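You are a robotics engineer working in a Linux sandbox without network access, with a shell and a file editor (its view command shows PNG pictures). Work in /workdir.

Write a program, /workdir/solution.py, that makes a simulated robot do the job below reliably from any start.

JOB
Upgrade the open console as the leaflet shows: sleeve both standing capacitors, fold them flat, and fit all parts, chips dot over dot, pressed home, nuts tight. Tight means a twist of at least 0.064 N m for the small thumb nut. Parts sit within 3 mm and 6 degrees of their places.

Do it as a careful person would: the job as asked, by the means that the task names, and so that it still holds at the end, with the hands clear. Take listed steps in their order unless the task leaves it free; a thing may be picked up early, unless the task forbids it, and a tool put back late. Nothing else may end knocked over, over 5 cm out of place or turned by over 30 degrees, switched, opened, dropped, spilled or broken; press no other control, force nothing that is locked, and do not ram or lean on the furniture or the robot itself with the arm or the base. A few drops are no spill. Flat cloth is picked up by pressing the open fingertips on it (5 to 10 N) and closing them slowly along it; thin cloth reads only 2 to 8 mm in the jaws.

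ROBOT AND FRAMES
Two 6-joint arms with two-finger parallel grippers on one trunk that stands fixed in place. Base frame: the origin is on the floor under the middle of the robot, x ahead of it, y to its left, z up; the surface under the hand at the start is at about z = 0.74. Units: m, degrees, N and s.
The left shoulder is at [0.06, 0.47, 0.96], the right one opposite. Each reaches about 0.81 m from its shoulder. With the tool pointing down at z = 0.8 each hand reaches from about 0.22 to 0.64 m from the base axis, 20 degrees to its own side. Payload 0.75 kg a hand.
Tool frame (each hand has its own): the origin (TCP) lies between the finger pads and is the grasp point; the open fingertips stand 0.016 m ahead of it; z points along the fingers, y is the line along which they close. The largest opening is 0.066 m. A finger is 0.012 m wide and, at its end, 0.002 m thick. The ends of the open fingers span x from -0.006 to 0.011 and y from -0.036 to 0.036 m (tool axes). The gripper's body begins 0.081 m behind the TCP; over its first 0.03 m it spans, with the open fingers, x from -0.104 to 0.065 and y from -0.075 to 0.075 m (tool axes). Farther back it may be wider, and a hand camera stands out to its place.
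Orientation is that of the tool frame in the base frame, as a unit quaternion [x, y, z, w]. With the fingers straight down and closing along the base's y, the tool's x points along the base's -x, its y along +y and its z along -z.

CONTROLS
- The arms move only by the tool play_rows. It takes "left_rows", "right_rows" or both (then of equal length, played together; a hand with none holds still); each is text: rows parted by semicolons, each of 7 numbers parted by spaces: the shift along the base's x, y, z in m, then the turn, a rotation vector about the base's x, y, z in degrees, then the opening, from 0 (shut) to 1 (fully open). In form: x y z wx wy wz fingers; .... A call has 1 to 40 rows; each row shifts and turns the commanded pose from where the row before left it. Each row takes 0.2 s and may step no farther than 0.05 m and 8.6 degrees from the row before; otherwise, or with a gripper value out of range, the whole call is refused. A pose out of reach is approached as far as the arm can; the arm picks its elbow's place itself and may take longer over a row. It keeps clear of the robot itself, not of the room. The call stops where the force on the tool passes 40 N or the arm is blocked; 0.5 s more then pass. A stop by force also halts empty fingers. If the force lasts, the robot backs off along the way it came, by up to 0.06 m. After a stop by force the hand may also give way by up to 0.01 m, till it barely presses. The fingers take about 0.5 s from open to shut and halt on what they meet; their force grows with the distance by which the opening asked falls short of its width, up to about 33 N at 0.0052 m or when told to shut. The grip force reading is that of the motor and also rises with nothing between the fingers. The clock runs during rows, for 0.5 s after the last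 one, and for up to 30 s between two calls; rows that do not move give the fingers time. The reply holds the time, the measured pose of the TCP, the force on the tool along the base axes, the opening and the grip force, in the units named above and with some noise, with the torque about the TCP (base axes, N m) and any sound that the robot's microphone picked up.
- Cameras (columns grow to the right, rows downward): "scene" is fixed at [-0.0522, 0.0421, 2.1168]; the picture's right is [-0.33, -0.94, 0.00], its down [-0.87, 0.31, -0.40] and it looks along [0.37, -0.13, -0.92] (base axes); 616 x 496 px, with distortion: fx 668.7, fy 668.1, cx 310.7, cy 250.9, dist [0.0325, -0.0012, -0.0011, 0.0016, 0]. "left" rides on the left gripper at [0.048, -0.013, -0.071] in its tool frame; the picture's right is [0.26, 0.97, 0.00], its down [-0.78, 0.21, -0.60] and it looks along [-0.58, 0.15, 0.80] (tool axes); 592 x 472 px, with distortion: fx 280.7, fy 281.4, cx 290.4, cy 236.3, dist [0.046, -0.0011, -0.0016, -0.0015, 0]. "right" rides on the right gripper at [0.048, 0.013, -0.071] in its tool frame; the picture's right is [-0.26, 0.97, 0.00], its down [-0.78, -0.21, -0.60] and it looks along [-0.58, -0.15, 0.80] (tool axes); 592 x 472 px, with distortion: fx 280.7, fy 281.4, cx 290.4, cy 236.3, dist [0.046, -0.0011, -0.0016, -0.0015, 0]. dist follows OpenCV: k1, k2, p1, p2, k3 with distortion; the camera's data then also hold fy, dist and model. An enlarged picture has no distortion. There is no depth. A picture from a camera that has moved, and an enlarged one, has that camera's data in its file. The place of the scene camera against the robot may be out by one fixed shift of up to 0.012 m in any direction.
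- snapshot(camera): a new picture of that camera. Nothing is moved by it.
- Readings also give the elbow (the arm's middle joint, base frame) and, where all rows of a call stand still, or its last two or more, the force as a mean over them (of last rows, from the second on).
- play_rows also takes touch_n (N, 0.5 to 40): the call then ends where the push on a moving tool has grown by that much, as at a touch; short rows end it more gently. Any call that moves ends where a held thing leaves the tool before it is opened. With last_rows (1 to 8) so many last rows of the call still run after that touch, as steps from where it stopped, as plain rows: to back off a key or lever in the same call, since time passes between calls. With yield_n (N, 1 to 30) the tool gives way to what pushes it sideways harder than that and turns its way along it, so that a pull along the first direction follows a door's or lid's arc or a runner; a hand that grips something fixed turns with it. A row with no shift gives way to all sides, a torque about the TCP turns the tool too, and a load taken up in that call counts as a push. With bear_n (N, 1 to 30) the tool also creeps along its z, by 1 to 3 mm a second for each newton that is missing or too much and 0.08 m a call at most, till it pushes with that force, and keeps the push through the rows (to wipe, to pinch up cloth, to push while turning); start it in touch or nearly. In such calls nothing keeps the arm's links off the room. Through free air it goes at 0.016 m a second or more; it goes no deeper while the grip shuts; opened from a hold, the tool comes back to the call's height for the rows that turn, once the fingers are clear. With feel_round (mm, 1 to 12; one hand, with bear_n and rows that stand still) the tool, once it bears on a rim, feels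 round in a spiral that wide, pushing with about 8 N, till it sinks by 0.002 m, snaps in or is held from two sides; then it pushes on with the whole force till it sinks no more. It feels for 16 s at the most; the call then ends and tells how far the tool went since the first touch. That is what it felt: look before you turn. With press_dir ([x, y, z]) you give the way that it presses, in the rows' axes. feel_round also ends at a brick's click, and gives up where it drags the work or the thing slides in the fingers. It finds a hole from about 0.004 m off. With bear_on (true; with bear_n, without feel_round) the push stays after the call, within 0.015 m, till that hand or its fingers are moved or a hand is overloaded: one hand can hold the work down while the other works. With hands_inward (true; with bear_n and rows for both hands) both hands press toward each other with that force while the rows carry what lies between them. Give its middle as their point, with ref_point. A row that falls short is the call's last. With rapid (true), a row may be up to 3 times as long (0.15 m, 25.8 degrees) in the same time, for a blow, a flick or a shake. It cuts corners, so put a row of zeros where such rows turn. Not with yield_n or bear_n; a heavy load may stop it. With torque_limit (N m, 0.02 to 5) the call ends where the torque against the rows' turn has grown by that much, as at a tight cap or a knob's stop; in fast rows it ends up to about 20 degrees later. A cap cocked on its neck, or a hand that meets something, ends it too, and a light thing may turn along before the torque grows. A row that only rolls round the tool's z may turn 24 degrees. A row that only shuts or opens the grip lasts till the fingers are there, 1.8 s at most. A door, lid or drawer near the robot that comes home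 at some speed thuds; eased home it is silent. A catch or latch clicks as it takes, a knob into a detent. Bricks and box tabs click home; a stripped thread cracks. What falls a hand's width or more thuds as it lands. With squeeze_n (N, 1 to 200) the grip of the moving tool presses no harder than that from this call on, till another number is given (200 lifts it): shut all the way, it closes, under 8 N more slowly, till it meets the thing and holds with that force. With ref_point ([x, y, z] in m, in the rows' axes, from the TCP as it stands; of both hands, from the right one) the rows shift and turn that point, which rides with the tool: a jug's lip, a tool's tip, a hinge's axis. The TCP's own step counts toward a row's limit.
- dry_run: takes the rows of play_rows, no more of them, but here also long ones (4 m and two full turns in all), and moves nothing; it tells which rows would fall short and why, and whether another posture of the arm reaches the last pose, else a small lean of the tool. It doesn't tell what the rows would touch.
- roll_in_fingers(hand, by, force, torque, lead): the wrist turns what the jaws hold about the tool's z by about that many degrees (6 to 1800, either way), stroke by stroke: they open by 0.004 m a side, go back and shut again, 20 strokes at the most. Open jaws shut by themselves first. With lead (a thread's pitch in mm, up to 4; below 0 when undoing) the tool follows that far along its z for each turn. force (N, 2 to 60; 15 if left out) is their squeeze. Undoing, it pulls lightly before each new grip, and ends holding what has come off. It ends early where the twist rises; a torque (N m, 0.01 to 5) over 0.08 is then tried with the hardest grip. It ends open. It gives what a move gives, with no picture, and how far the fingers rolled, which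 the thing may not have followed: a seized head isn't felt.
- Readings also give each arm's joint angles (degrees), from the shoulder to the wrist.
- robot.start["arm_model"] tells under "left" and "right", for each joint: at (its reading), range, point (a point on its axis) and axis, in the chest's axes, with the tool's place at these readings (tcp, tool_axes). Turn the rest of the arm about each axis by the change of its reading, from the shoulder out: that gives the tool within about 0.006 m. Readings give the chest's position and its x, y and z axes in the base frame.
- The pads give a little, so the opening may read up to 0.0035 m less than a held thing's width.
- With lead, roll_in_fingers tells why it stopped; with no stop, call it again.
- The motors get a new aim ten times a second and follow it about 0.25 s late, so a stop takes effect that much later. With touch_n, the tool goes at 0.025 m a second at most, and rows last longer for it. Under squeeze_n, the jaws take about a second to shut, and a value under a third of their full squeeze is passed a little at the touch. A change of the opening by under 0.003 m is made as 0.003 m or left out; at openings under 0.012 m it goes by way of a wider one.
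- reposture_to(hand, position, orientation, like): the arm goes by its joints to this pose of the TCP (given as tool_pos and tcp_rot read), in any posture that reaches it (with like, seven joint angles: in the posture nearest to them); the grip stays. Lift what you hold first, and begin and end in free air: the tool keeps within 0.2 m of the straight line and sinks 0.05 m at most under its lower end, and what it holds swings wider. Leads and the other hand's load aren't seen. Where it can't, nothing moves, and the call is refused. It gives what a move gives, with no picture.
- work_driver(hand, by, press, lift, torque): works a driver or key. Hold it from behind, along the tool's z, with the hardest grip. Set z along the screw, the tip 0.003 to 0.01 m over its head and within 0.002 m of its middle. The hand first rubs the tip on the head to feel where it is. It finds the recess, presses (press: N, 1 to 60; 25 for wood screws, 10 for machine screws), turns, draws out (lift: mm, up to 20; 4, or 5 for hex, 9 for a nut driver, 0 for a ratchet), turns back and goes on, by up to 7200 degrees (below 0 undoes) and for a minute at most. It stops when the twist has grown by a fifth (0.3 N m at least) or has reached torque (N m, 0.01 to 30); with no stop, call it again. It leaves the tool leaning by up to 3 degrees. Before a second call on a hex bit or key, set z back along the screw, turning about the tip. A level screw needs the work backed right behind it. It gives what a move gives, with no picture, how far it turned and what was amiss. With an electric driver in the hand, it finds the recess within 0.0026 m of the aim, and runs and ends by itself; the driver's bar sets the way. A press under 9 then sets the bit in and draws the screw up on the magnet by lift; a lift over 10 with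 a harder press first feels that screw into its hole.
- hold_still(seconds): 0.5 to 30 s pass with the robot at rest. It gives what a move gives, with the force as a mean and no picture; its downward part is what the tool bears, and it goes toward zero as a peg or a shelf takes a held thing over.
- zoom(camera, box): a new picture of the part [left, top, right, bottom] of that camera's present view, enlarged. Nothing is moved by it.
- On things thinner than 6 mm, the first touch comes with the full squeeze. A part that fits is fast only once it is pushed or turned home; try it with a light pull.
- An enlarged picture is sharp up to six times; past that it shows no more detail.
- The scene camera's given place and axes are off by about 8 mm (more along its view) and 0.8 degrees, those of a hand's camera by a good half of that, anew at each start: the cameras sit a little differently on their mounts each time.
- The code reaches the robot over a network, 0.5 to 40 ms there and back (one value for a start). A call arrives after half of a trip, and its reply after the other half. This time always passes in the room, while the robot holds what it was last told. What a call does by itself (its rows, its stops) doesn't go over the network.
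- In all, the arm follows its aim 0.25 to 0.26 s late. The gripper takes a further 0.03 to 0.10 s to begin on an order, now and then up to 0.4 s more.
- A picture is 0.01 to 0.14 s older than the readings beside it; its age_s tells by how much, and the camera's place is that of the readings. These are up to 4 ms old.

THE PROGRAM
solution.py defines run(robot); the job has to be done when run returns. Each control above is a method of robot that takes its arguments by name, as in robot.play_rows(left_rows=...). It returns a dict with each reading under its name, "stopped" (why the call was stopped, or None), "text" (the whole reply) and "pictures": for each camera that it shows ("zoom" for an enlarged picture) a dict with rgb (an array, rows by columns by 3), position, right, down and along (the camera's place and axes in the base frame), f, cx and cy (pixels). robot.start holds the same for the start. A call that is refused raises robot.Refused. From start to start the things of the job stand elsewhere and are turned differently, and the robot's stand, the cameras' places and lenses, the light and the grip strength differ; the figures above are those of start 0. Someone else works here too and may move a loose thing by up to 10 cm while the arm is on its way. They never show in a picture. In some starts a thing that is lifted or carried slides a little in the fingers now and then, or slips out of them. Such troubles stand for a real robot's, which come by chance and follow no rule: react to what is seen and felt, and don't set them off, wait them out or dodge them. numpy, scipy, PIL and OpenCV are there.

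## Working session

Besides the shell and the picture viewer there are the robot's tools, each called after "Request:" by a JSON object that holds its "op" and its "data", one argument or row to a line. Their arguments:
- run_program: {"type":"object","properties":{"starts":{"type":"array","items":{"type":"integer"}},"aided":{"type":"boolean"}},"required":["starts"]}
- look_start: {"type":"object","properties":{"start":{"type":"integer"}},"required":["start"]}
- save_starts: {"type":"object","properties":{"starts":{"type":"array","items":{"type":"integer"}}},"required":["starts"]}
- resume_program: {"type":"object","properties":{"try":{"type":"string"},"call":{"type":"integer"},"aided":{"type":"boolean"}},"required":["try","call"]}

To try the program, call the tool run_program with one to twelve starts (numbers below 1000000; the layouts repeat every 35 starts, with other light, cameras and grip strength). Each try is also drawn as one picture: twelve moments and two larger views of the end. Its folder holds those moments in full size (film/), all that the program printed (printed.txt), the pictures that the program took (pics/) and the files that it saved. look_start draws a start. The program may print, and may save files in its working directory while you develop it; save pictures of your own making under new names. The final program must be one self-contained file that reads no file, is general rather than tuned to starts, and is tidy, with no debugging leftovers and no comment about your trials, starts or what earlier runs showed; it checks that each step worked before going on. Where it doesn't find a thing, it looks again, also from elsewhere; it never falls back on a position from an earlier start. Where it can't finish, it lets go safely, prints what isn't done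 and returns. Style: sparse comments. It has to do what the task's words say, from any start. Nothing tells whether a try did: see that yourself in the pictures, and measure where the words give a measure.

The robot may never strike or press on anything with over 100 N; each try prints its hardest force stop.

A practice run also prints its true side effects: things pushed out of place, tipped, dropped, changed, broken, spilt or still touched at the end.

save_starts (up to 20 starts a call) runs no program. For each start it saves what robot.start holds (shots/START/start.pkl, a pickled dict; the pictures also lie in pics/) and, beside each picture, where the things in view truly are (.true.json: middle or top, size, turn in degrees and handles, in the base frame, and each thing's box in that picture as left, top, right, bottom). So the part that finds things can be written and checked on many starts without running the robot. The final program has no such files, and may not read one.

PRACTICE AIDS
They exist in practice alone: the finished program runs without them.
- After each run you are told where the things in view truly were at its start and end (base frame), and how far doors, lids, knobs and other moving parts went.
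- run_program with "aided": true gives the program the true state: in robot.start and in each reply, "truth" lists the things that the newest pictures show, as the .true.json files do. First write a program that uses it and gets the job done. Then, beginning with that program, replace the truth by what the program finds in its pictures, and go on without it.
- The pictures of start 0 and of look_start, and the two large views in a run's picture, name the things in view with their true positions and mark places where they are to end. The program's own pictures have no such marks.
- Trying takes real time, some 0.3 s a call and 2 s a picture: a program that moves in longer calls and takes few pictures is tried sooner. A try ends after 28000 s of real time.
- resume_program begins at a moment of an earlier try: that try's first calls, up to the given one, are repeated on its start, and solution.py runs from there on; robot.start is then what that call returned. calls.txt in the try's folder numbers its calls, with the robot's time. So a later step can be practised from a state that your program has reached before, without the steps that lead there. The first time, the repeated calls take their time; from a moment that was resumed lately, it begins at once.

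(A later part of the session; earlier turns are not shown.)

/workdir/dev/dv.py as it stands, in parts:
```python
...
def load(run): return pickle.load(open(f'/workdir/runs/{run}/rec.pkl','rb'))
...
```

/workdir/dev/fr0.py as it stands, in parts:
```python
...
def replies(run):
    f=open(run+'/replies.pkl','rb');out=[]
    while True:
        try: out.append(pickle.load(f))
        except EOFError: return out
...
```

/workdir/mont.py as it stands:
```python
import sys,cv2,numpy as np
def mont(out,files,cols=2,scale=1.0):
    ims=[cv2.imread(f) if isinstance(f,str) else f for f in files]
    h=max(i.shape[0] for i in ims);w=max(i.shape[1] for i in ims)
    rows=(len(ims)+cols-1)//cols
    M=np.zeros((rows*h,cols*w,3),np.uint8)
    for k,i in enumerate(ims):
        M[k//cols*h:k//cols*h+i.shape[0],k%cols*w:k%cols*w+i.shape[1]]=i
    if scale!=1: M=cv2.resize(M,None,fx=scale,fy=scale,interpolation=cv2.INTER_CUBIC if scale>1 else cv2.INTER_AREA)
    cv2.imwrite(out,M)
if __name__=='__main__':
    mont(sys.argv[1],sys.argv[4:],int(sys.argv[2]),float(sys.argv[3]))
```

```bash
cd /workdir; grep -E 'plan|left |press|pull|RESULT|TROUBLE|stop|gripped|wiggle|Error' runs/009_start76/log.txt | cut -c1-150; echo; grep -E 'plan|left |press|pull|RESULT|TROUBLE|stop|gripped|wiggle|Error' runs/009_start181/log.txt | cut -c1-130
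```

```text
[54 94s] calibrated left [ 0.1  -0.18  0.62 -4.36 -0.61  0.59] [ 1.65  7.82 -1.01  0.   -0.    0.03] [462.22 -95.16 745.     0.     0.    -1.57]
[55 99s] plan memory chip left final 1.78 0.33 0.52 0.93 tip [-0.83  0.    7.26] z [ 0.38  0.   -0.92] y [0. 1. 0.]
[66 112s] gripped 15.5 15.6 13.4
[85 136s] wiggle 1 -2.5 2.65
[86 137s] left memory chip 2.16
[89 141s] press 6 [1.1  0.04 2.36] [-2.2  1.8  8.8] []
[92 145s] pull [ 5.17 -5.8   9.17 -4.3 ]
[95 149s] press 12 [-0.8  -1.2   2.92] [ 12.4 -18.5  15. ] []
[98 152s] pull [ 3.35 -6.    7.24 -4.4 ]
[101 157s] press 19 [-1.26 -0.8   2.6 ] [ 12.8 -16.   20.9] []
[104 161s] pull [ 8.85 -4.1   9.51 -4.1 ]
[107 165s] press 26 [-1.25  1.4   2.32] [ 17.1 -22.2  25.1] []
[110 169s] pull [ 8.6  -4.4   8.94 -4.7 ]
[113 174s] press 31 [-3.75  0.65  2.48] [  9.1 -13.1  29.7] []
[116 177s] pull [ 6.53 -3.9   7.62 -5.6 ]
[124 185s] RESULT memory chip 0.34 [-1.28 -4.   -3.78] [-1.29 -0.98  0.1 ]
[124 185s] plan graphics chip right stage 10.36 0.25 0.2 0.2 tip [-0.05  0.    4.88] z [0.13 0.   0.99] y [-0. -1. -0.]
[136 207s] gripped 15.5 15.6 13.7
[150 224s] plan graphics chip right stage 8.58 1.41 0.81 0.97 tip [ 0.   -2.27  4.03] z [0.   0.71 0.71] y [1. 0. 0.]
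[161 243s] gripped 51.8 52.4 12.4
[175 261s] plan graphics chip right stage 4.92 0.16 0.27 0.17 tip [0.   0.44 6.36] z [0.   0.99 0.13] y [1. 0. 0.]
[186 278s] gripped 51.8 52.4 12.7
[200 296s] plan graphics chip right final 3.18 1.04 0.81 1.34 tip [ 0.   -2.27  8.57] z [ 0.    0.71 -0.71] y [-1. -0. -0.]
[211 313s] gripped 51.8 52.4 13.1
[229 336s] left graphics chip 0.69
[232 339s] press 6 [-0.06  0.65  0.59] [4.  5.  9.9] []
[235 343s] pull [ 4.55 -6.5   6.29 -8.  ]
[238 347s] press 12 [-0.09  0.    0.72] [ 6.6  5.1 11.7] []
[241 350s] pull [ 2.6 -7.3  4.2 -8.2]
[244 354s] press 19 [0.05 0.05 0.41] [ 4.7  3.5 20.5] []
[247 358s] pull [ 0.83 -7.    4.43 -7.2 ]
[250 362s] press 26 [0.05 0.01 0.31] [ 4.5  2.3 25.7] []
[253 366s] pull [ 1.01 -6.2   4.46 -6.9 ]
[256 370s] press 31 [-2.58 -1.46  0.79] [ 7.6  7.  24.8] []
[259 374s] pull [ 2.88 -7.4   4.58 -7.4 ]
[267 381s] RESULT graphics chip 0.73 [-4.04  3.29  1.62] [0.93 1.84 1.53]
IndexError: list index out of range

[53 93s] calibrated left [ 0.1  -0.12  0.48 -4.44 -0.48  0.73] [-0.2   8.17 -0.57  0.   -0.    0.03] [461.46 -94.27 745.     0.   
[54 98s] plan modulator lid left final 1.36 0.42 0.24 0.7 tip [-0.92  0.    3.5 ] z [-0.5   0.   -0.87] y [0. 1. 0.]
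[65 112s] gripped 54.4 53.0 12.2
[83 134s] wiggle 1 2.5 4.56
[86 137s] left modulator lid 1.69
[89 141s] press 6 [ 0.15 -0.08  0.8 ] [ 5.7 -5.3  9.4] ['heard: snap']
[92 144s] pull [ 1.46 -7.3   2.09 -7.1 ]
[95 148s] press 12 [ 0.17 -0.81  0.95] [-6.2  4.6 13.8] []
[98 152s] pull [ 0.94 -7.7   1.56 -9.5 ]
[101 156s] press 19 [-0.44 -1.36  0.84] [ 20.9 -18.2  17.9] []
[104 160s] pull [ 0.82 -8.6   0.88 -9.4 ]
[107 165s] press 26 [-1.02 -2.39  1.01] [ 13.8 -12.6  21.8] []
[110 169s] pull [ 0.93 -8.4   1.19 -8.6 ]
[113 173s] press 31 [-1.86 -3.01  0.86] [ 12.1 -12.5  25.1] []
[116 177s] pull [  0.23  -9.2    0.65 -10.1 ]
[124 184s] RESULT modulator lid 0.94 [-0.11  0.24  1.2 ] [ 0.21 -0.1   0.07]
[124 184s] plan heat sink left stage 2.59 0.26 0.22 0.28 tip [ 1.35  0.   15.76] z [-0.38  0.   -0.92] y [-0. -1. -0.]
[135 203s] gripped 15.2 16.0 15.4
[149 220s] plan heat sink right final 0.63 0.27 0.02 0.34 tip [ 0.   -1.35 15.76] z [ 0.    0.38 -0.92] y [1. 0. 0.]
[161 240s] gripped 25.5 26.0 12.5
[180 263s] wiggle 1 7.5 9.58
[185 268s] left heat sink -0.62
[188 272s] press 6 [ 0.15  0.27 -0.73] [-2.7 -4.2  8.4] []
[191 275s] pull [ 1.06 -4.    1.66 -6.4 ]
[194 279s] press 12 [ 0.12  0.17 -0.88] [-1.9 -2.  11.3] []
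[197 283s] pull [ 2.31 -5.    3.05 -7.4 ]
[200 287s] press 19 [ 0.41 -0.21 -0.89] [ 3.3  2.4 18.5] []
[203 291s] pull [-0.29 -6.3   1.41 -7.3 ]
[206 295s] press 26 [ 0.58 -0.28 -1.06] [ 3.1  1.7 22.9] []
[209 299s] pull [ 2.87 -3.9   3.6  -5.3 ]
[212 304s] press 31 [ 0.78 -0.67 -0.87] [-1.3 -4.9 22.5] []
[215 307s] pull [ 6.01 -2.    5.99 -4.  ]
[223 315s] RESULT heat sink 0.67 [-0.27 -0.04  0.27] [0.16 0.02 0.14]
[223 315s] plan cartridge guide right final 0.29 0.14 0.02 0.12 tip [-0.41  0.   16.09] z [ 0.13  0.   -0.99] y [-0. -1. -0.]
[234 329s] gripped 21.5 22.0 15.7
[255 355s] left cartridge guide 0.36
[258 359s] press 6 [-0.43  0.87  0.18] [ 3.2  2.2 11.5] []
[261 363s] pull [ 0.86 -5.1   2.36 -5.7 ]
[264 367s] press 12 [-0.38  1.    0.02] [ 3.   1.6 16.3] []
[267 370s] pull [ 3.57 -2.9   3.74 -5.4 ]
[270 374s] press 19 [-0.09  1.07  0.08] [ 1.9  1.3 23.5] []
[273 378s] pull [ 3.47 -4.2   4.82 -4.1 ]
[276 382s] press 26 [-0.26  1.05 -0.19] [10.9  8.  27.7] []
[279 386s] pull [ 2.04 -5.2   2.79 -6.  ]
[282 391s] press 31 [-0.12  1.1  -0.22] [11.1  8.1 31.2] []
[285 394s] pull [ 0.54 -5.4   3.42 -6.1 ]
[293 402s] RESULT cartridge guide 0.93 [-0.6   0.42  0.5 ] [-0.04  0.55 -0.08]
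[293 402s] plan jack block right final 0.17 0.07 0.02 0.07 tip [ 0.  0. 17.] z [ 0.  0. -1.] y [-0. -1. -0.]
[304 417s] gripped 53.3 54.0 15.3
[322 437s] left jack block -0.55
[325 441s] press 6 [-0.2   0.31 -0.64] [ 5.1  1.7 12.8] []
[328 444s] pull [ 1.21 -5.1   3.   -5.9 ]
[331 448s] press 12 [-0.18 -0.07 -0.63] [-1.1  0.3 13.5] []
[334 452s] pull [ 1.16 -5.3   3.2  -5.7 ]
[337 456s] press 19 [-0.33  0.54 -1.56] [ 6.7  3.2 19.8] ['heard: snap']
[340 460s] pull [ 0.53 -6.9   0.79 -9.3 ]
[343 464s] press 26 [ 0.24 -0.16 -1.72] [ 9.3  5.  28.2] []
[346 467s] pull [ 1.11 -8.    1.51 -9.4 ]
[349 472s] press 31 [ 0.32  0.04 -2.13] [ 0.   0.1 29.9] []
[352 476s] pull [-0.82 -8.3   0.13 -9.1 ]
[360 483s] RESULT jack block 0.7 [-0.28 -0.01 -1.19] [ 0.24 -0.06  0.01]
IndexError: list index out of range
```

```bash
cd /workdir; grep -E 'plan|left |press|pull|RESULT|TROUBLE|stop|gripped|wiggle|Error|roll|bear' runs/009_start111/log.txt | cut -c1-420
```

```text
[53 95s] calibrated left [ 0.09 -0.18  0.62 -4.4  -0.65  0.71] [ 0.68  7.65 -0.48  0.   -0.    0.03] [462.59 -94.59 745.     0.     0.    -1.57]
[54 100s] plan spacer right final 0.52 0.15 0.19 0.19 tip [0.  0.  5.9] z [ 0.  0. -1.] y [0. 1. 0.]
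[66 115s] gripped 10.4 11.0 15.2
[86 135s] left spacer -2.11
[89 139s] press 6 [ 0.6   0.44 -2.22] [ 0.1 -0.2 14.9] []
[92 142s] pull [-1.77 -5.4   0.69 -5.2 ]
[95 146s] press 12 [ 1.26  0.65 -2.43] [-0.4 -0.6 15.6] []
[98 150s] pull [ 2.   -4.1   2.18 -3.  ]
[101 153s] press 19 [ 0.58  0.83 -2.41] [-1.1 -0.1 22.2] []
[104 157s] pull [ 0.19 -4.9   3.03 -3.3 ]
[107 161s] press 26 [ 1.62 -0.2  -3.56] [ 7.6  6.9 25.4] []
[110 165s] pull [ 1.12 -2.8   1.67 -5.1 ]
[113 169s] press 31 [ 1.62 -0.39 -4.04] [ 8.5  8.1 25.8] []
[116 173s] pull [-0.16 -4.    0.16 -5.  ]
[124 180s] RESULT spacer 0.79 [-0.7   0.2   0.63] [-0.02 -0.05  0.  ]
[124 180s] plan spacer right final 0.44 0.11 0.19 0.14 tip [0.  0.  5.9] z [ 0.  0. -1.] y [0. 1. 0.]
[135 195s] gripped 10.6 11.0 15.1
[157 218s] left spacer -0.62
[160 222s] press 6 [-0.34  0.58 -0.71] [ 1.5  1.7 11.3] []
[163 225s] pull [ 1.76 -4.5   3.69 -5.4 ]
[166 229s] press 12 [-0.16  0.85 -0.55] [-1.5 -0.5 16.3] []
[169 233s] pull [ 0.32 -4.3   0.72 -5.9 ]
[172 237s] press 19 [-0.08  1.03 -0.79] [ 5.2  2.7 24.3] []
[175 240s] pull [ 1.26 -5.7   2.71 -4.5 ]
[178 244s] press 26 [ 1.    0.83 -2.23] [-0.2 -1.5 25.3] []
[181 248s] pull [-1.56 -4.6   0.47 -5.5 ]
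[184 252s] press 31 [ 0.4   0.69 -3.12] [ 5.6  5.6 26.6] []
[187 256s] pull [-2.44 -4.3  -1.64 -5.8 ]
[195 262s] RESULT spacer 0.84 [ 0.18 -0.57  0.63] [-0.06 -0.18 -0.  ]
[195 262s] plan upgrade card right final 0.26 0.07 0.07 0.12 tip [0.  0.  6.5] z [ 0.  0. -1.] y [-0. -1. -0.]
[206 278s] gripped 39.2 40.0 12.5
[226 298s] left upgrade card 1.09
[229 302s] press 6 [0.4  0.56 1.03] [ 1.   0.6 12.1] []
[232 305s] pull [ 4.22 -4.7   4.71 -6.2 ]
[235 309s] press 12 [ 0.64 -0.16  1.22] [-4.9 -2.1 14. ] []
[238 313s] pull [ 2.41 -6.2   4.06 -5.7 ]
[241 317s] press 19 [0.51 0.19 0.09] [-6.5 -5.5 17.6] ['heard: snap']
[244 320s] pull [  0.82  -8.9    1.17 -11.  ]
[247 324s] press 26 [ 2.01  0.24 -0.17] [ 0.3 -0.4 26.1] []
[250 328s] pull [ 0.93 -9.6   1.12 -9.7 ]
[253 332s] press 31 [ 2.16  1.6  -0.55] [-2.  -1.1 31.2] []
[256 336s] pull [  0.4 -10.1   2.3  -9.3]
[264 343s] RESULT upgrade card 0.61 [ 0.24 -0.37  0.64] [ 0.07 -0.81  1.38]
[264 343s] plan thumb nut right final 0.42 0.11 0.17 0.14 tip [-3.4  0.   5.5] z [ 0.  0. -1.] y [0. 1. 0.]
[275 356s] gripped 13.7 13.0 12.9
[294 379s] wiggle 1 -1.5 3.64
[296 384s] wiggle 2 -3.5 3.31
[297 385s] left thumb nut 3.15
[299 387s] bear [-4.76  3.27  3.31] [ 41.69  54.84  50.78   4.04  73.49 -49.32]
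[302 476s] roll [  1.75   2.1  -14.07] None ['fingers rolled: 355.0', 'strokes: 8']
[305 533s] roll [ 6.05  3.39 -8.19] the twist at the wrist rose to the torque asked for ['fingers rolled: 0.0', 'strokes: 2', 'stopped: the twist at the wrist rose to the torque asked for']
```

```bash
cd /workdir; cat > dev/heard.py <<'E'
import sys,pickle,glob
for d in sys.argv[1:]:
    f=open(d+'/replies.pkl','rb')
    while True:
        try: n,name,kw,r=pickle.load(f)
        except EOFError: break
        h=[l for l in r.get('text','').split('\n') if l.startswith(('heard','stopped'))]
        if h: print(d[5:],n,name,h)
E
python3 dev/heard.py runs/009_start{75,76,111,181} runs/008_*; ls runs/009_start111 runs/009_start111/film; cat runs/009_start111/calls.txt | sed -n 295,312p | cut -c1-200; python3 -c "
import json
t=json.load(open('shots/0/pics/000_scene.true.json'))
print(t.keys());print(t['things'][:3])"
```

```text
009_start111 241 play_rows ['heard: snap']
009_start111 305 roll_in_fingers ['stopped: the twist at the wrist rose to the torque asked for']
009_start181 89 play_rows ['heard: snap']
009_start181 337 play_rows ['heard: snap']
008_start105 247 roll_in_fingers ['stopped: the grip shut on nothing']
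008_start111 241 roll_in_fingers ['stopped: the grip shut on nothing']
008_start111 285 roll_in_fingers ['stopped: the jaws are shut, and hold nothing']
008_start181 96 play_rows ['heard: snap']
008_start181 197 play_rows ['heard: snap']
008_start35 106 play_rows ['stopped in row 3 (right hand): the force on the tool passed its limit at 41 N (the readings are from after the stop); the commanded pose is now the measured one']
runs/009_start111:
calls.txt
dbg
film
film.png
log.txt
pics
printed.txt
replies.pkl
solution.py
views.pkl

runs/009_start111/film:
00_0s.png
01_24s.png
02_51s.png
03_73s.png
04_100s.png
05_126s.png
06_158s.png
07_197s.png
08_244s.png
09_286s.png
10_354s.png
11_534s.png
295 380.3 s play_rows
296 384.2 s play_rows
297 385.2 s play_rows
298 386.1 s play_rows
299 387.0 s play_rows
300 388.1 s hold_still
301 388.1 s zoom
302 476.4 s roll_in_fingers
303 477.4 s hold_still
304 477.4 s zoom
305 532.9 s roll_in_fingers
306 533.9 s hold_still
307 533.9 s zoom
dict_keys(['time_s', 'things'])
[{'name': 'open console', 'centre': [0.434, -0.07, 0.766], 'size': [0.262, 0.172, 0.042], 'yaw': 89.0, 'tilt': 0, 'foot_top_z': [0.745, 0.787], 'box': [220, 239, 348, 347]}, {'name': 'shrink sleeve', 'centre': [0.279, -0.048, 0.744], 'size': [0.008, 0.008, 0.026], 'yaw': -118.0, 'tilt': 90, 'foot_top_z': [0.74, 0.748], 'box': [285, 360, 298, 366]}, {'name': 'shrink sleeve', 'centre': [0.33, 0.32, 0.744], 'size': [0.008, 0.008, 0.026], 'yaw': -17.0, 'tilt': 90, 'foot_top_z': [0.74, 0.748]}]
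```

View /workdir/start0/pics/000_scene.png

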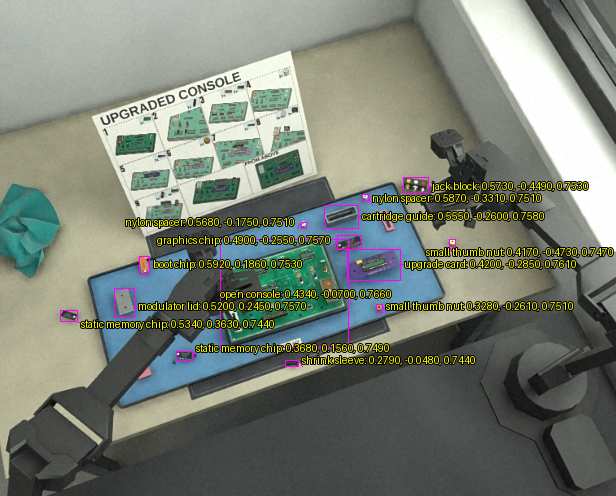

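```bash
cd /workdir; ls runs/009_start111/dbg | tail -8; ls runs/009_start75/dbg | grep left;  ls runs/009_start76/dbg | grep left; ls runs/009_start181/dbg | grep left; python3 mont.py tmp/m.png 3 0.9 runs/009_start111/dbg/0301* runs/009_start111/dbg/0304* runs/009_start111/dbg/0307* runs/009_start75/dbg/*left* runs/009_start76/dbg/0124_left*; tail -12 runs/009_start111/log.txt | cut -c1-250; python3 - <<'E'
import pickle
f=open('runs/009_start111/replies.pkl','rb')
while True:
    try: n,name,kw,r=pickle.load(f)
    except EOFError: break
    if name=='roll_in_fingers': print(r['text'])
E
```

```text
0267_refit.jpg
0270_refit.jpg
0279_held.jpg
0281_both.jpg
0284_both.jpg
0301_nut0.jpg
0304_roll.jpg
0307_roll.jpg
0174_left.jpg
0242_left.jpg
0124_left.jpg
0267_left.jpg
0124_left.jpg
0223_left.jpg
0293_left.jpg
0360_left.jpg
  File "/workdir/src/d_arm.py", line 148, in send
    self.note(self.robot.play_rows(**{self.side + '_rows': text}, **options))
              ~~~~~~~~~~~~~~~~~~~~^^^^^^^^^^^^^^^^^^^^^^^^^^^^^^^^^^^^^^^^^^
  File "/workdir/dev/spy.py", line 16, in call
    r=getattr(s._r,name)(**kw);s._keep(name,kw,r);return r
    return self._answer()
           ~~~~~~~~~~~~^^
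Refused: 1.001515 is not a number from 0 to 1

t: 476.4
left_tool_pos: [0.2893, 0.3722, 1.0073]
left_tcp_rot: [0.013, 0.999, 0.038, 0.009]
left_force: [0.3, -0.2, 0.3]
left_mean force: [-0.07, -0.17, -0.03]
left_ft_torque: [0.04, 0.01, 0.01]
left_finger_gap: 0.0661
left_gripper_force: 0.0
left_joint angles: [26.5, -19.2, 0.0, 120.1, -4.4, 80.2, 25.7]
left_elbow: [0.022, 0.489, 1.263]
right_tool_pos: [0.4772, -0.0862, 0.7865]
right_tcp_rot: [0.925, 0.378, -0.022, -0.033]
right_force: [9.1, 7.9, -0.3]
right_mean force: [6.64, 5.55, -0.74]
right_ft_torque: [-0.21, 0.14, 0.08]
right_finger_gap: 0.0661
right_gripper_force: 0.1
right_joint angles: [41.0, 56.9, 0.0, 50.2, 4.6, 74.1, 175.2]
right_elbow: [0.2741, -0.2841, 1.074]
chest position: [0.0, 0.0001, 0.9599]
chest axes: [[1.0, 0.0, 0.0], [0.0, 1.0, 0.0], [0.0, 0.0, 1.0]]
fingers rolled: 355.0
strokes: 8
t: 532.9
left_tool_pos: [0.2893, 0.3722, 1.0073]
left_tcp_rot: [0.013, 0.999, 0.038, 0.009]
left_force: [-0.9, 0.4, 0.3]
left_mean force: [0.0, -0.07, -0.19]
left_ft_torque: [0.04, 0.02, -0.01]
left_finger_gap: 0.0661
left_gripper_force: 0.1
left_joint angles: [26.5, -19.2, 0.0, 120.1, -4.4, 80.2, 25.7]
left_elbow: [0.022, 0.489, 1.263]
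right_tool_pos: [0.4787, -0.0903, 0.7925]
right_tcp_rot: [0.923, 0.382, -0.03, -0.032]
right_force: [13.2, 10.7, -1.3]
right_mean force: [11.06, 9.82, -1.31]
right_ft_torque: [-0.16, 0.15, 0.05]
right_finger_gap: 0.0661
right_gripper_force: 0.0
right_joint angles: [40.6, 56.9, 0.0, 49.0, 4.7, 76.2, 174.3]
right_elbow: [0.2761, -0.2851, 1.074]
chest position: [0.0, 0.0001, 0.9599]
chest axes: [[1.0, 0.0, 0.0], [0.0, 1.0, 0.0], [0.0, 0.0, 1.0]]
fingers rolled: 0.0
strokes: 2
stopped: the twist at the wrist rose to the torque asked for
```

View /workdir/tmp/m.png

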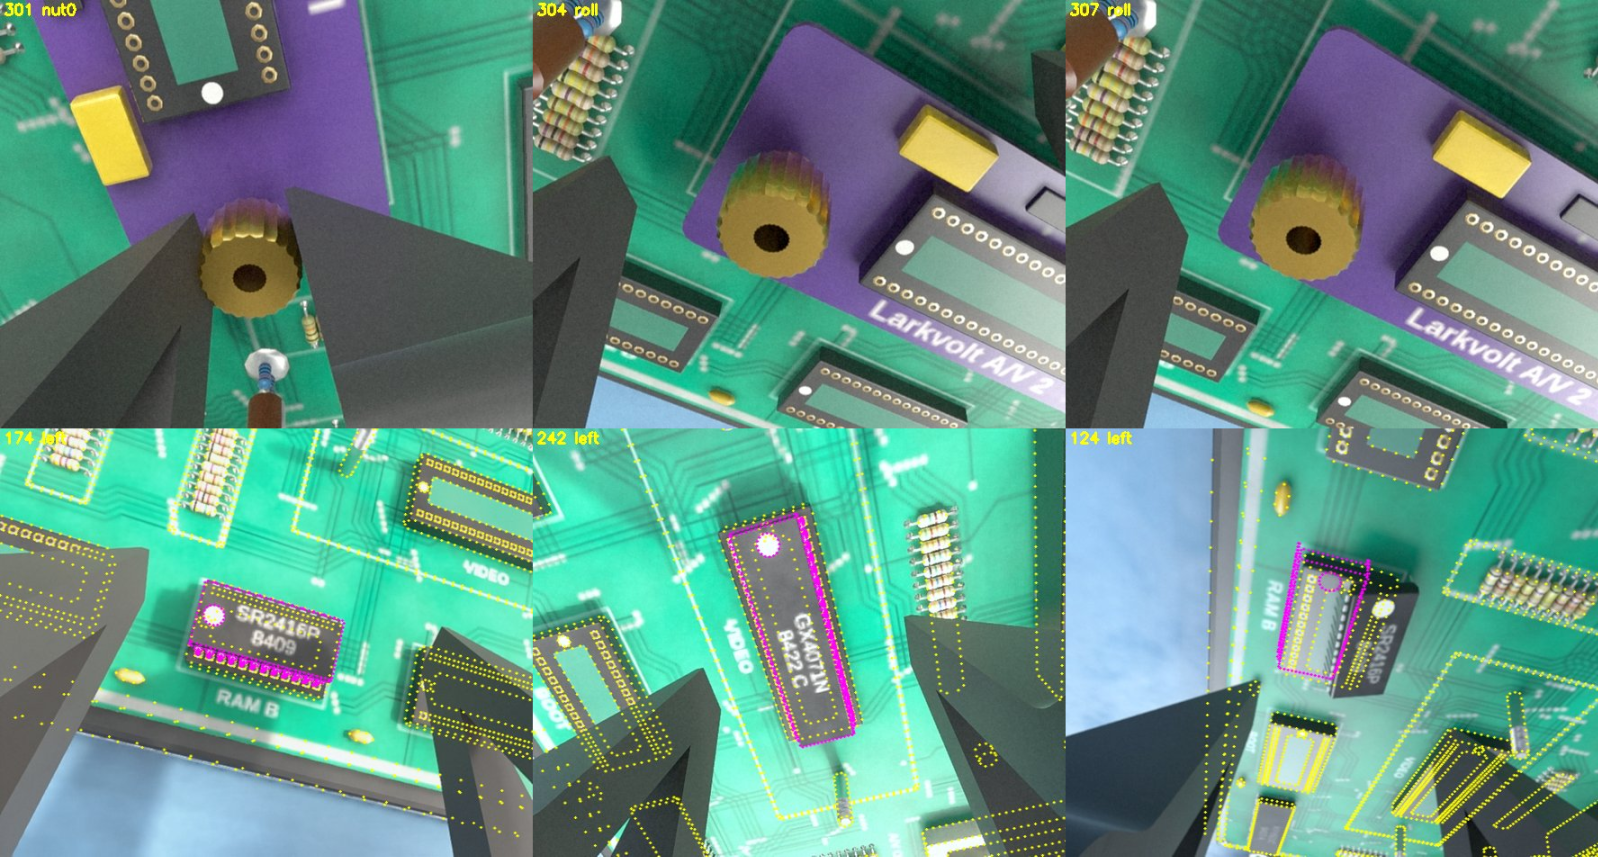

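```bash
cd /workdir; cat src/c_hand.py src/c_models.py src/g_plan.py
```

```text
from b_shape import *


# ---------------------------------------------------------------- the fingers as their own camera sees them
# Points of the finger on the tool's +y side, with y counted from half the opening.

TIP = 16.0
BLADE = np.array([[8.3, 0, 16], [-1.5, 0, 15.8], [8.3, 1.8, 16], [-1.5, 1.8, 15.8], [18.3, 23.8, -34], [18.3, 5, -34],
                  [-30.1, 7.9, -63], [-30.1, 30, -63]])
KNUCKLE = np.array([[18, 4.5, -34], [18, 24, -34], [23.5, 5.5, -40], [23.5, 30, -40], [28.5, 6.5, -48],
                    [28.5, 36, -48], [30.5, 7, -56], [30.5, 40, -56], [28.5, 8, -71], [28.5, 40, -71],
                    [-30.1, 7.9, -63], [-30.1, 40, -63]])


def both_fingers(points, gap):
    return [(points + [0, gap / 2, 0]) * [1, side, 1] for side in (-1, 1)]


class FingerOutline:
    def __init__(self, gap):
        lines = ((BLADE[1], np.array([-16.7, 4.16, -26]), -EX, 50), (BLADE[0], BLADE[1], EZ, 10),
                 (BLADE[2], BLADE[4], unit(EX + EY + EZ), 50))
        rows = np.concatenate([np.c_[a + np.linspace(0.05, 0.9, n)[:, None] * (b - a),
                                     np.tile(np.r_[unit(b - a), out], (n, 1))] for a, b, out, n in lines])
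        rows[:, 1] += gap / 2
        self.rows = np.r_[rows, rows * np.tile([1, -1, 1], 3)]

    def edges(self, eye, keep=None):
        rows = self.rows if keep is None else self.rows[keep(self.rows[:, :3])]
        ones = np.ones(len(rows))
        return rows[:, :3], rows[:, 3:6], rows[:, 6:], -ones, ones, 30 * ones, np.arange(len(rows))


def block_fingers(view, mount, gap):
    for points in both_fingers(BLADE, gap) + both_fingers(KNUCKLE, gap):
        c = apply(inv(mount), points)
        c[:, 2] = np.maximum(c[:, 2], 4)
        cv2.fillConvexPoly(view.blocked, cv2.convexHull(view.pixel(c).astype(np.int32)), 1)
    view.blocked = cv2.dilate(view.blocked, np.ones((3, 3), np.uint8), iterations=int(2 + view.f / 350))
from c_hand import *


# ---------------------------------------------------------------- the console
# Console frame: origin under its middle, x along it towards the A/V socket, y towards the cartridge slot.

PCB, SOCKET_TOP = 20.0, 24.4
CAPACITORS, CAP_PIVOT, CAP_TOP = ((-84, 2), (-52, 2)), 28.0, 52.0
STUDS, STUD_TOP = ((-20, -4), (70, -4)), 38.8
CAPACITOR = rod(0, 0, 6, (39.5 - CAP_PIVOT, CAP_TOP - CAP_PIVOT), weight=0.5)
LEAD = rod(0, 0, 2, (0, 60 - CAP_PIVOT))


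def socket(x, y, pins, length, foot, top):
    rings = [rod(x + (i - (pins - 1) / 2) * 2.54, y + s * 7.62, 1.9, top, 1, 'gold', weight=0.6)
             for i in range(pins) for s in (-1, 1)]
    return [box(span(x, length), span(y, 20), (foot, top - 0.1), -1, 'black', corner=0.5),
            box(span(x, length - 8), span(y, 8), (top, top), 1, 'green'),
            rod(x - length / 2 + 2, y, 2.7, top, 1, 'white')] + rings


def outline(xs, ys, width=0.9):
    return ([box(span(x, width), ys, (PCB, PCB), 1, weight=0.5) for x in xs]
            + [box(xs, span(y, width), (PCB, PCB), 1, weight=0.5) for y in ys])


def console_pieces():
    pieces = [box(261, 171.5, (2, 17.5), -1, corner=8, weight=0.3),
              box(249, 158.5, (PCB, PCB), 1, corner=4, weight=0.4)]
    for x, y, pins, length in ((-84, -56, 12, 33), (-30, -56, 12, 33), (28, -56, 14, 38), (25, -4, 20, 53)):
        pieces += socket(x, y, pins, length, PCB, SOCKET_TOP)
    pieces += [box(span(88, 52.7), span(-57.3, 14), (22.6, 24.3), -1, weight=0.5),
               box(span(104, 14), span(40, 48), (PCB, 27.1), 1, corner=0.5),
               box(span(104, 5.4), span(40, 36.4), (27.1, 27.1), -1),
               box(span(24, 55.6), span(56, 8.7), (PCB, 34.8), -1, corner=0.5),
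               box(span(-102, 26.6), span(42, 50.6), (PCB, 41.7), 0, corner=1, weight=0.6),
               box(span(-102, 25.4), span(42, 49.5), (41.8, 41.8), -1, corner=1, weight=0.6),
               box(span(-52, 14.2), span(58, 8.2), (22.6, 22.6), 1),
               box(span(-52, 9.9), span(58, 4.2), (22.8, 32.7), -1),
               box(span(-52, 10), span(59.6, 1), (32.7, 38.5), 0, weight=0.3),
               rod(76, 64, 9.7, (PCB, 33.2), -1), rod(-110, -8, 6.5, (PCB, 41.2)),
               box(span(-111, 11), span(-28.7, 3.8), (PCB, 32.5), corner=2, weight=0.3)]
    pieces += [rod(x, y, 3.5, (PCB, STUD_TOP), weight=0.4) for x, y in STUDS]
    pieces += [rod(x, y, 4.5, (22.3, 26.7), -1) for x, y in ((-76.1, 68.2), (-28.1, 70.2), (69.9, 36.2))]
    pieces += [box(span(24 + (i - 7.5) * 3, 1.55), span(56 + s * 1.8, 2), (34.9, 34.9), 1, weight=0.6)
               for i in range(16) for s in (-1, 1)]
    pieces += [box(span(x, 6), span(-72.1, 2.3), (21.8, 21.8), 1, corner=0.8) for x in (-106, -57, -2, 54)]
    pieces += [box(span(x, w), span(y, h), (21.9, 21.9), 1, weight=0.6) for x, y, w, h in (
        (-52.3, 25.9, 37, 5.8), (28.3, 29.9, 42.8, 5.8), (104.1, -11.3, 5.9, 23.6),
        (-84, -17.3, 5.8, 23.6), (-52, -17.3, 5.8, 23.6))]
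    pieces += outline((-29.8, 80), (-25.25, 17)) + outline((-90.4, -77.6), (-35.3, 5))
    pieces += outline((-58.2, -45.6), (-35.3, 5))
    pieces += [box(span(x, w), 150, (PCB, PCB), 1, weight=0.5) for x, w in ((-122.6, 2.9), (123, 3.6))]
    pieces += [box(238, span(y, 2.9), (PCB, PCB), 1, weight=0.5) for y in (-77.6, 77.6)]
    return pieces


# ---------------------------------------------------------------- the tray
# Tray frame: origin on its floor, in the middle.

TABLE, FLOOR = 740.0, 745.0
PADS = ((-25, 280, 20, 36), (-25, 200, 20, 36), (-95, 300, 20, 40), (35, -205, 20, 56), (-35, -235, 20, 60),
        (60, -305, 52, 18), (65, 295, 49, 25))
PEGS = ((-95, 230), (-95, 185))


def tray_pieces():
    return ([box(span(s * 147.5, 4.6), 712, (-5, 6), -1) for s in (-1, 1)]
            + [box(292, span(s * 357.5, 4.6), (-5, 6), -1) for s in (-1, 1)]
            + [box(span(x, a), span(y, b), (0, 8), 1, 'pink', weight=2) for x, y, a, b in PADS]
            + [rod(x, y, 5.4, (0, 9), -1) for x, y in PEGS])


# ---------------------------------------------------------------- the parts
# Each part's frame lies at the middle of its foot, with the console's axes once it is fitted.

PAD_POINTS = np.array([[x, 0, z] for x in np.arange(-0.8, 8, 1.4) for z in np.arange(15.5, 9, -1.0)])
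TIP_MIDDLE = np.array([3.4, 0, TIP])
DEPTHS = np.array([-2.4, -1.6, -0.8, 0, 0.8, 1.6, 2.4, 3.2, 4.2, 5.5, 7.5, 10])


class Grip:
    """Two opposite sides by which a part can be held: the axis across them and the box that they bound."""

    def __init__(self, axis, sides, cost=0.0, fits=True, slide=(0,), tip=TIP_MIDDLE):
        self.axis, self.lo, self.hi, self.cost, self.fits = axis, sides.lo, sides.hi, cost, fits
        self.slide, self.tip, self.width = slide, np.array(tip), (sides.hi - sides.lo)[axis]

    def holds(self):
        """For each way of coming in, tool poses in the part's frame and how poorly each holds."""
        across, middle, size = np.eye(3)[self.axis], (self.lo + self.hi) / 2, self.hi - self.lo
        others = [i for i in range(3) if i != self.axis]
        longer = np.eye(3)[max(others, key=lambda i: size[i])]
        for flip in (1, -1):
            for a in np.arange(48) * 7.5 * DEG:
                ahead = rot(across, a) @ np.eye(3)[others[1]]
                R = np.c_[np.cross(flip * across, ahead), flip * across, ahead]
                to_edge = np.min(size / 2 / (np.abs(ahead) + 1e-9))
                tips = np.array([middle + s * longer + (d - to_edge) * ahead for s in self.slide for d in DEPTHS])
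                pads = (PAD_POINTS - self.tip) @ R.T + tips[:, None] - middle
                area = 1.4 * np.clip(np.min((size / 2 - np.abs(pads))[..., others], -1) + 0.5, 0, 1).sum(1)
                poor = np.where(area > 4, 5 / (area + 1e-3), np.inf) + 0.02 * np.abs(np.repeat(self.slide, len(DEPTHS)))
                yield [pose(R, t - R @ self.tip) for t in tips], poor - 0.005 * np.tile(DEPTHS, len(self.slide))


class Kind:
    """What a part looks like, how it can be held and how it can lie."""

    def __init__(self, name, pieces, hull, grips, rests, turns=1, two_ended=False, squeeze=15):
        self.name, self.shape, self.hull, self.grips, self.squeeze = name, Shape(pieces, 1.0), hull, grips, squeeze
        self.round = turns > 2
        self.outer = np.concatenate([hull_points(p) for p in hull])
        self.middle = (self.outer.min(0) + self.outer.max(0)) / 2
        self.radius = norm(self.outer - self.middle).max()
        self.rests = [pose(R, -R @ self.middle * [1, 1, 0] - EZ * np.min(self.outer @ R[2])) for R in rests]
        ends = [np.eye(4)] + [pose(rot(EY, np.pi), 2 * self.middle * EZ)] * two_ended
        self.likes = np.array([E @ pose(rot(EZ, 2 * np.pi * k / turns)) for E in ends for k in range(turns)])
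        self._holds = None

    def holds(self):
        """Tool poses by way and place, their costs, and each way's grip."""
        if self._holds is None:
            count = len(DEPTHS) * max(len(g.slide) for g in self.grips)
            G, cost, grips = zip(*[(np.resize(G, (count, 4, 4)), np.resize(poor, count) + g.cost, g)
                                   for g in self.grips for G, poor in g.holds()])
            self._holds = np.array(G), np.array(cost), grips
        return self._holds


def corners(lo, hi):
    return np.array([[x, y, z] for x in (lo[0], hi[0]) for y in (lo[1], hi[1]) for z in (lo[2], hi[2])], float)


def hull_points(p):
    P = corners(p.lo, p.hi)
    if not p.round:
        return P
    middle, across = (p.lo + p.hi) / 2, np.arange(3) != p.axis
    turns = [rot(np.eye(3)[p.axis], a) for a in np.arange(4) * 22.5 * DEG]
    return np.concatenate([(P - middle) * np.where(across, 0.5 ** 0.5, 1) @ R + middle for R in turns])


UPRIGHT, UPSIDE_DOWN = np.eye(3), rot(EX, np.pi)
ON_SIDES, ON_ENDS = ([rot(axis, s * np.pi / 2) for s in (1, -1)] for axis in (EX, EY))


def chip(name, pins, paint):
    length = pins * 2.54 + 1.6
    places = [((i - (pins - 1) / 2) * 2.54, s) for i in range(pins) for s in (-1, 1)]
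    pieces = [box(length, 14, (4.6, 8), 0 if paint == 'orange' else -1, 'black'),
              box(length - 1, 13, (8.01, 8.01), 0, paint, weight=0),
              rod(3.5 - length / 2, 0, 4.5, 8.1, 1, 'white', weight=1.5)]
    pieces += [box(span(x, 1.45), span(s * 7.4, 0.7), (4.5, 6.3), weight=0.25) for x, s in places]
    pieces += [box(span(x, 0.5), span(s * 7.62, 0.25), (0, 4.5), weight=0.08) for x, s in places]
    grips = [Grip(1, box(length, 15.6, (2.5, 8)), slide=(0, -length / 4, length / 4)),
             Grip(0, box(length, 14, (4.6, 8)), 0.1), Grip(2, box(length, 14, (0, 8)), 2, False)]
    return Kind(name, pieces, [box(length, 15.6, (0, 8))], grips, [UPRIGHT, *ON_SIDES, UPSIDE_DOWN])


def card():
    board = box(108, 40, (10.4, 12), 0, 'purple', corner=3)
    pieces = [board, rod(-45, 0, 4.65, 12.05), rod(45, 0, 4.65, 12.05),
              box(span(-28, 11.7), span(15.45, 6.9), (12, 15.3), 1, 'yellow')]
    pieces += [box(span(x, 7.85), span(13.85, 7.2), (12, 13.3), -1, weight=0.5) for x in (-8.05, 5.95, 19.85)]
    pieces += socket(0, 0, 20, 53, 12, 16.4) + [box(52, 18, (4.4, 10.4), -1, weight=0.2)]
    hull = [board, box(53, 20, (0, 16.4)), box(span(-28, 11.7), span(15.45, 6.9), (12, 15.3))]
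    grips = [Grip(1, box(100, 40, (7, 12)), slide=(0, -14, 14)), Grip(1, box(53, 20, (12, 16.4)), 1.0)]
    return Kind('upgrade card', pieces, hull, grips, [UPRIGHT, UPSIDE_DOWN])


def jack():
    body, tongue = box(15.8, 54, (5, 27), -1, 'black', corner=0.5), box(4.5, 36, (0, 5), -1, weight=0.5)
    pieces, barrels = [body, tongue], []
    for y, paint in ((-17.15, 'yellow'), (0, 'white'), (17.15, 'red')):
        barrels.append(rod(y, 17, 8.15, (9.8, 17.8), 0, axis=0, weight=0.6))
        pieces += [rod(0, y, 8.9, 27.1, 1, paint), rod(y, 17, 12, (8, 9.8), 1, paint, axis=0, weight=0.6)]
    return Kind('jack block', pieces + barrels, [body, tongue] + barrels, [Grip(1, body)],
                [rot(EY, 39 * DEG), rot(EY, -np.pi / 2), UPSIDE_DOWN])


def heat_sink():
    pieces = [box(25.2, 9, (0, 25), -1, 'black'), box(10.65, 5, (25.1, 25.1), -1, weight=0.6)]
    pieces += [box(span((i - 2.5) * 5, 1.05), 16, (0, 25), -1, weight=1 if i % 5 == 0 else 0.5) for i in range(6)]
    body = box(26, 16, (0, 25))
    return Kind('heat sink', pieces, [body], [Grip(0, body), Grip(1, body, 0.2), Grip(2, body, 1, False)],
                [UPRIGHT, ON_SIDES[0], ON_ENDS[0], UPSIDE_DOWN], 2)


def lid():
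    body = box(29.3, 53, (0.2, 10), 0, 'metal')
    pieces = [body] + [rod(0, y, 4.2, 10.05, -1) for y in (-14, 14)]
    return Kind('modulator lid', pieces, [box(30.5, 54.5, (0, 10))], [Grip(0, body, slide=(0, -10, 10)), Grip(1, body, 0.2)],
                [UPRIGHT, ON_SIDES[0], ON_ENDS[0], UPSIDE_DOWN], 2)


def guide():
    body = box(72, 22, (0, 26), 0, 'grey', corner=2)
    pieces = [body, box(66.9, 16.9, (26.05, 26.05), -1, corner=1)]
    return Kind('cartridge guide', pieces, [body], [Grip(1, body, slide=(0, -16, 16)), Grip(2, body, 1, False)],
                [UPRIGHT, ON_SIDES[0], UPSIDE_DOWN], 2)


def tube(name, diameter, bore, length, tone, paint, collar=0.0, slide=(0,), tip=TIP_MIDDLE, **more):
    body = rod(0, 0, diameter, (collar, length), tone, paint)
    solids = [body] + [rod(0, 0, 9.4, (0, collar), tone, paint)] * (collar > 0)
    holes = [rod(0, 0, bore, length + 0.05, -1), rod(0, 0, bore, -0.05, -1, facing=-1)]
    grips = [Grip(1, box(4, diameter, (collar, length)), slide=slide, tip=tip),
             Grip(2, box(0.8 * diameter, 0.8 * diameter, (0, length)), 1, False)]
    rests = [UPRIGHT] * (length < 2 * diameter) + [ON_ENDS[0]] + [UPSIDE_DOWN] * (collar > 0)
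    return Kind(name, solids + holes, solids, grips, rests, 24, collar == 0, **more)


MEMORY, BOOT, GRAPHICS = chip('memory chip', 12, 'black'), chip('boot chip', 14, 'orange'), chip('graphics chip', 20, 'black')
CARD, JACK, SINK, LID, GUIDE = card(), jack(), heat_sink(), lid(), guide()
SLEEVE = tube('sleeve', 8.5, 6.9, 26, -1, 'black', slide=(0, -6, 6), squeeze=5)
SPACER = tube('spacer', 11, 4.6, 11.4, 0, 'white')
NUT = tube('thumb nut', 13, 4.3, 13, 0, 'gold', 3.8, tip=(0, 0, TIP))
KINDS = (SLEEVE, BOOT, MEMORY, SPACER, CARD, NUT, GRAPHICS, LID, SINK, JACK, GUIDE)

STEPS = ([(SLEEVE, (*at, CAP_PIVOT)) for at in CAPACITORS]
         + [(BOOT, (28, -56, 19.8)), (MEMORY, (-30, -56, 19.8)), (MEMORY, (-84, -56, 19.8))]
         + [(SPACER, (*at, PCB)) for at in STUDS] + [(CARD, (25, -4, 21))] + [(NUT, (*at, 33)) for at in STUDS]
         + [(GRAPHICS, (25, -4, 32.8)), (LID, (-102, 42, 32.5)), (SINK, (-52, 58, 22.6)),
            (JACK, (104, 40, 22.1)), (GUIDE, (24, 56, PCB))])
from f_bench import *


# ---------------------------------------------------------------- choosing how to hold a part

TIP_CORNERS = np.array([[x, y, TIP] for x in (-2, 8.8) for y in (0, 2)])
HAND_OUTLINE = np.concatenate([corners((-38, -75, -111), (38, 75, -79)), corners((-106, -24, -140), (-45, 24, -93)),
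                               corners((38, -28, -95), (62, 28, -66)), corners((-42, -42, -240), (42, 42, -130))])
MARGINS = ((5.0, 0.0), (3.0, 0.25), (1.6, 0.7))


def hand_cost(arm, tools, terrain, gap, rise=30.0, lean_cost=0.7):
    """How awkward each tool pose is, coming down from above; infinite where it can't be done."""
    cost = np.full(len(tools), np.inf)
    lean = np.arccos(np.clip(-tools[:, 2, 2], -1, 1))
    k = np.flatnonzero(lean < 72 * DEG)
    q, raised = arm.solve(tools[k]), arm.solve(shift(0, 0, rise) @ tools[k])
    fine = arm.reaches(q, 0.5 * DEG) & arm.reaches(raised, 0.5 * DEG)
    k, q = k[fine], q[fine]
    fine = terrain.over(tools[k], HAND_OUTLINE, True) > 4
    k, q = k[fine], q[fine] / DEG
    room = terrain.body_room(tools[k], gap)
    strain = (np.maximum(56 - q[:, 2], 0) / 24) ** 2 + (np.maximum(np.abs(q[:, 3]) - 50, 0) / 60) ** 2
    strain += (np.maximum(32 - q[:, 4], 0) / 18) ** 2 + (np.maximum(np.abs(q[:, 5]) - 120, 0) / 80) ** 2
    cost[k] = np.where(room > 4, strain + lean_cost * (lean[k] / (45 * DEG)) ** 2 + 3 / np.maximum(room, 1), np.inf)
    return cost


class Chances:
    """The cost of each hold on a part at one pose, and which of its like poses and which opening that takes."""

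    def __init__(self, arm, kind, M, terrain, seat=False, floor=None, lean_cost=0.7):
        G, poor, grips = kind.holds()
        widths = np.array([g.width for g in grips])
        likes = M @ kind.likes[::1 if floor is None or not kind.round else 2]
        self.pose, self.likes = M, likes
        self.cost = np.full(poor.shape, np.inf)
        self.like, self.margin = np.zeros(poor.shape, int), np.zeros(poor.shape)
        for width in np.unique(widths):
            ways = np.flatnonzero((widths == width) & [g.fits or not seat for g in grips])
            tools = (likes[:, None] @ G[ways, 4]).reshape(-1, 4, 4)
            coarse = hand_cost(arm, tools, terrain, min(width + 10, JAWS), lean_cost=lean_cost)
            coarse = (coarse + 3 * np.abs(tools[:, 2, 1]) * kind.round).reshape(len(likes), -1)
            for rank in np.argsort(coarse, 0)[:1 if floor is not None else 10]:
                use = np.isfinite(coarse[rank, np.arange(len(ways))])
                if use.any():
                    self._weigh(ways[use], rank[use], coarse[rank[use], np.flatnonzero(use)], G, width, terrain, floor)

    def _weigh(self, ways, like, coarse, G, width, terrain, floor):
        tools = (self.likes[like][:, None] @ G[ways]).reshape(-1, 4, 4)
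        if floor is not None:
            tips = np.concatenate(both_fingers(TIP_CORNERS, width + 10))
            rooms = [np.min(tools[:, 2, :3] @ tips.T, 1) + tools[:, 2, 3] - floor]
        else:
            swept = [terrain.tip_room(tools, min(width + 2 * m, JAWS)) for m in (0, 1.6, 3.2, 5, 6.6)]
            rooms = [np.min(swept[:n], 0) for n in (5, 4, 3)]
        for room, (margin, extra) in zip(rooms, MARGINS):
            cost = np.where(room > -0.2, extra + 0.3 / (np.maximum(room, 0) + 0.7), np.inf).reshape(len(ways), -1)
            cost = cost + coarse[:, None]
            better = cost < self.cost[ways]
            for mine, new in ((self.cost, cost), (self.like, like[:, None]), (self.margin, margin)):
                mine[ways] = np.where(better, new, mine[ways])


class Move:
    """One hold on a part, from where it lies to its seat or to a free spot."""

    def __init__(self, arm, kind, start, end, index, final):
        G, _, grips = kind.holds()
        self.arm, self.hold, self.final = arm, G[index], final
        self.axis, self.width = grips[index[0]].axis, grips[index[0]].width
        self.like = inv(start.pose) @ start.likes[start.like[index]]
        self.target = end.likes[end.like[index]]
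        self.openings = [min(self.width + 2 * c.margin[index], JAWS) for c in (start, end)]


def free_spots(terrain, tray, radius):
    """Level places with nothing near, and their heights."""
    grid = np.stack(np.meshgrid(np.arange(200, 640, 2.0), np.arange(-520, 440, 2.0), indexing='ij'), -1)
    height = terrain.height(grid)
    on_table = grid[..., 0] > tray[0, 3] - 186
    room = np.max([2 * cv2.distanceTransform(((height == z) & on_table).astype(np.uint8), cv2.DIST_L2, 5)
                   for z in (FLOOR, TABLE)], 0)
    spots = []
    for wish in ((330, 0), (340, 130), (340, -140), (400, 230), (400, -260)):
        cost = norm(grid - wish) + 25 * (height == TABLE) + 4 * np.maximum(radius + 22 - room, 0)
        i, j = np.unravel_index(np.argmin(np.where(room > radius + 7, cost, np.inf)), cost.shape)
        if room[i, j] > radius + 7 and all(norm(grid[i, j] - s[:2]) > 30 for s in spots):
            spots.append(np.r_[grid[i, j], height[i, j]])
    return spots


def plan(bench, part, seat, barred=(), lean_cost=0.7):
    """The first move of the cheapest way to the seat; with no seat, a move to a free spot."""
    kind, terrain = part.kind, bench.terrain([part])
    G, poor, _ = kind.holds()
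    starts = [Chances(arm, kind, part.pose, terrain) for arm in bench.arms]
    for start, arm in zip(starts, bench.arms):
        for side, tool in barred:
            near = np.einsum('ij,...ij', tool[:3, :3], start.likes[start.like][..., :3, :3] @ G[..., :3, :3]) > 2.9
            start.cost = start.cost + 1.5 * near * (side == arm.side)
    ends = [] if seat is None else [Chances(arm, kind, seat, terrain, True, lean_cost=lean_cost) for arm in bench.arms]
    choices = [(starts[a].cost + poor + end.cost, a, end, True) for a, end in enumerate(ends)]
    if min([c[0].min() for c in choices], default=np.inf) > 4.0:
        spots = free_spots(terrain, bench.tray, kind.radius)
        stages = [[Chances(arm, kind, M, terrain, floor=spot[2]) for arm in bench.arms] for spot in spots
                  for rest in kind.rests for turn in range(1 if kind.round and abs(rest[2, 2]) > 0.9 else 12)
                  for M in [pose(rot(EZ, turn * 30 * DEG), spot) @ rest]]
        costs = np.array([[c.cost for c in stage] for stage in stages]).reshape(-1, 2, *poor.shape)
        left = np.zeros(len(stages))
        if ends:
            onward = direct = np.array([end.cost for end in ends])
            for _ in range(3):
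                left = 1.2 + np.min(costs + poor + onward, (1, 2, 3))
                onward = np.minimum(direct, np.min(costs + left[:, None, None, None], 0, initial=np.inf))
        choices += [(starts[a].cost + poor + stage[a].cost + rest, a, stage[a], False)
                    for stage, rest in zip(stages, left) for a in (0, 1)]
    cost, a, end, final = min(choices, key=lambda c: c[0].min(), default=(np.array(np.inf), 0, None, False))
    if not np.isfinite(cost.min()):
        raise Trouble(f'no way to hold the {kind.name}')
    index = np.unravel_index(np.argmin(cost), cost.shape)
    spy.log('plan', kind.name, bench.arms[a].side, 'final' if final else 'stage', cost.min(), starts[a].cost[index], poor[index], end.cost[index], 'tip', apply(G[index], TIP_MIDDLE), 'z', G[index][:3, 2], 'y', G[index][:3, 1])  #dev
    return Move(bench.arms[a], kind, starts[a], end, index, final)
```

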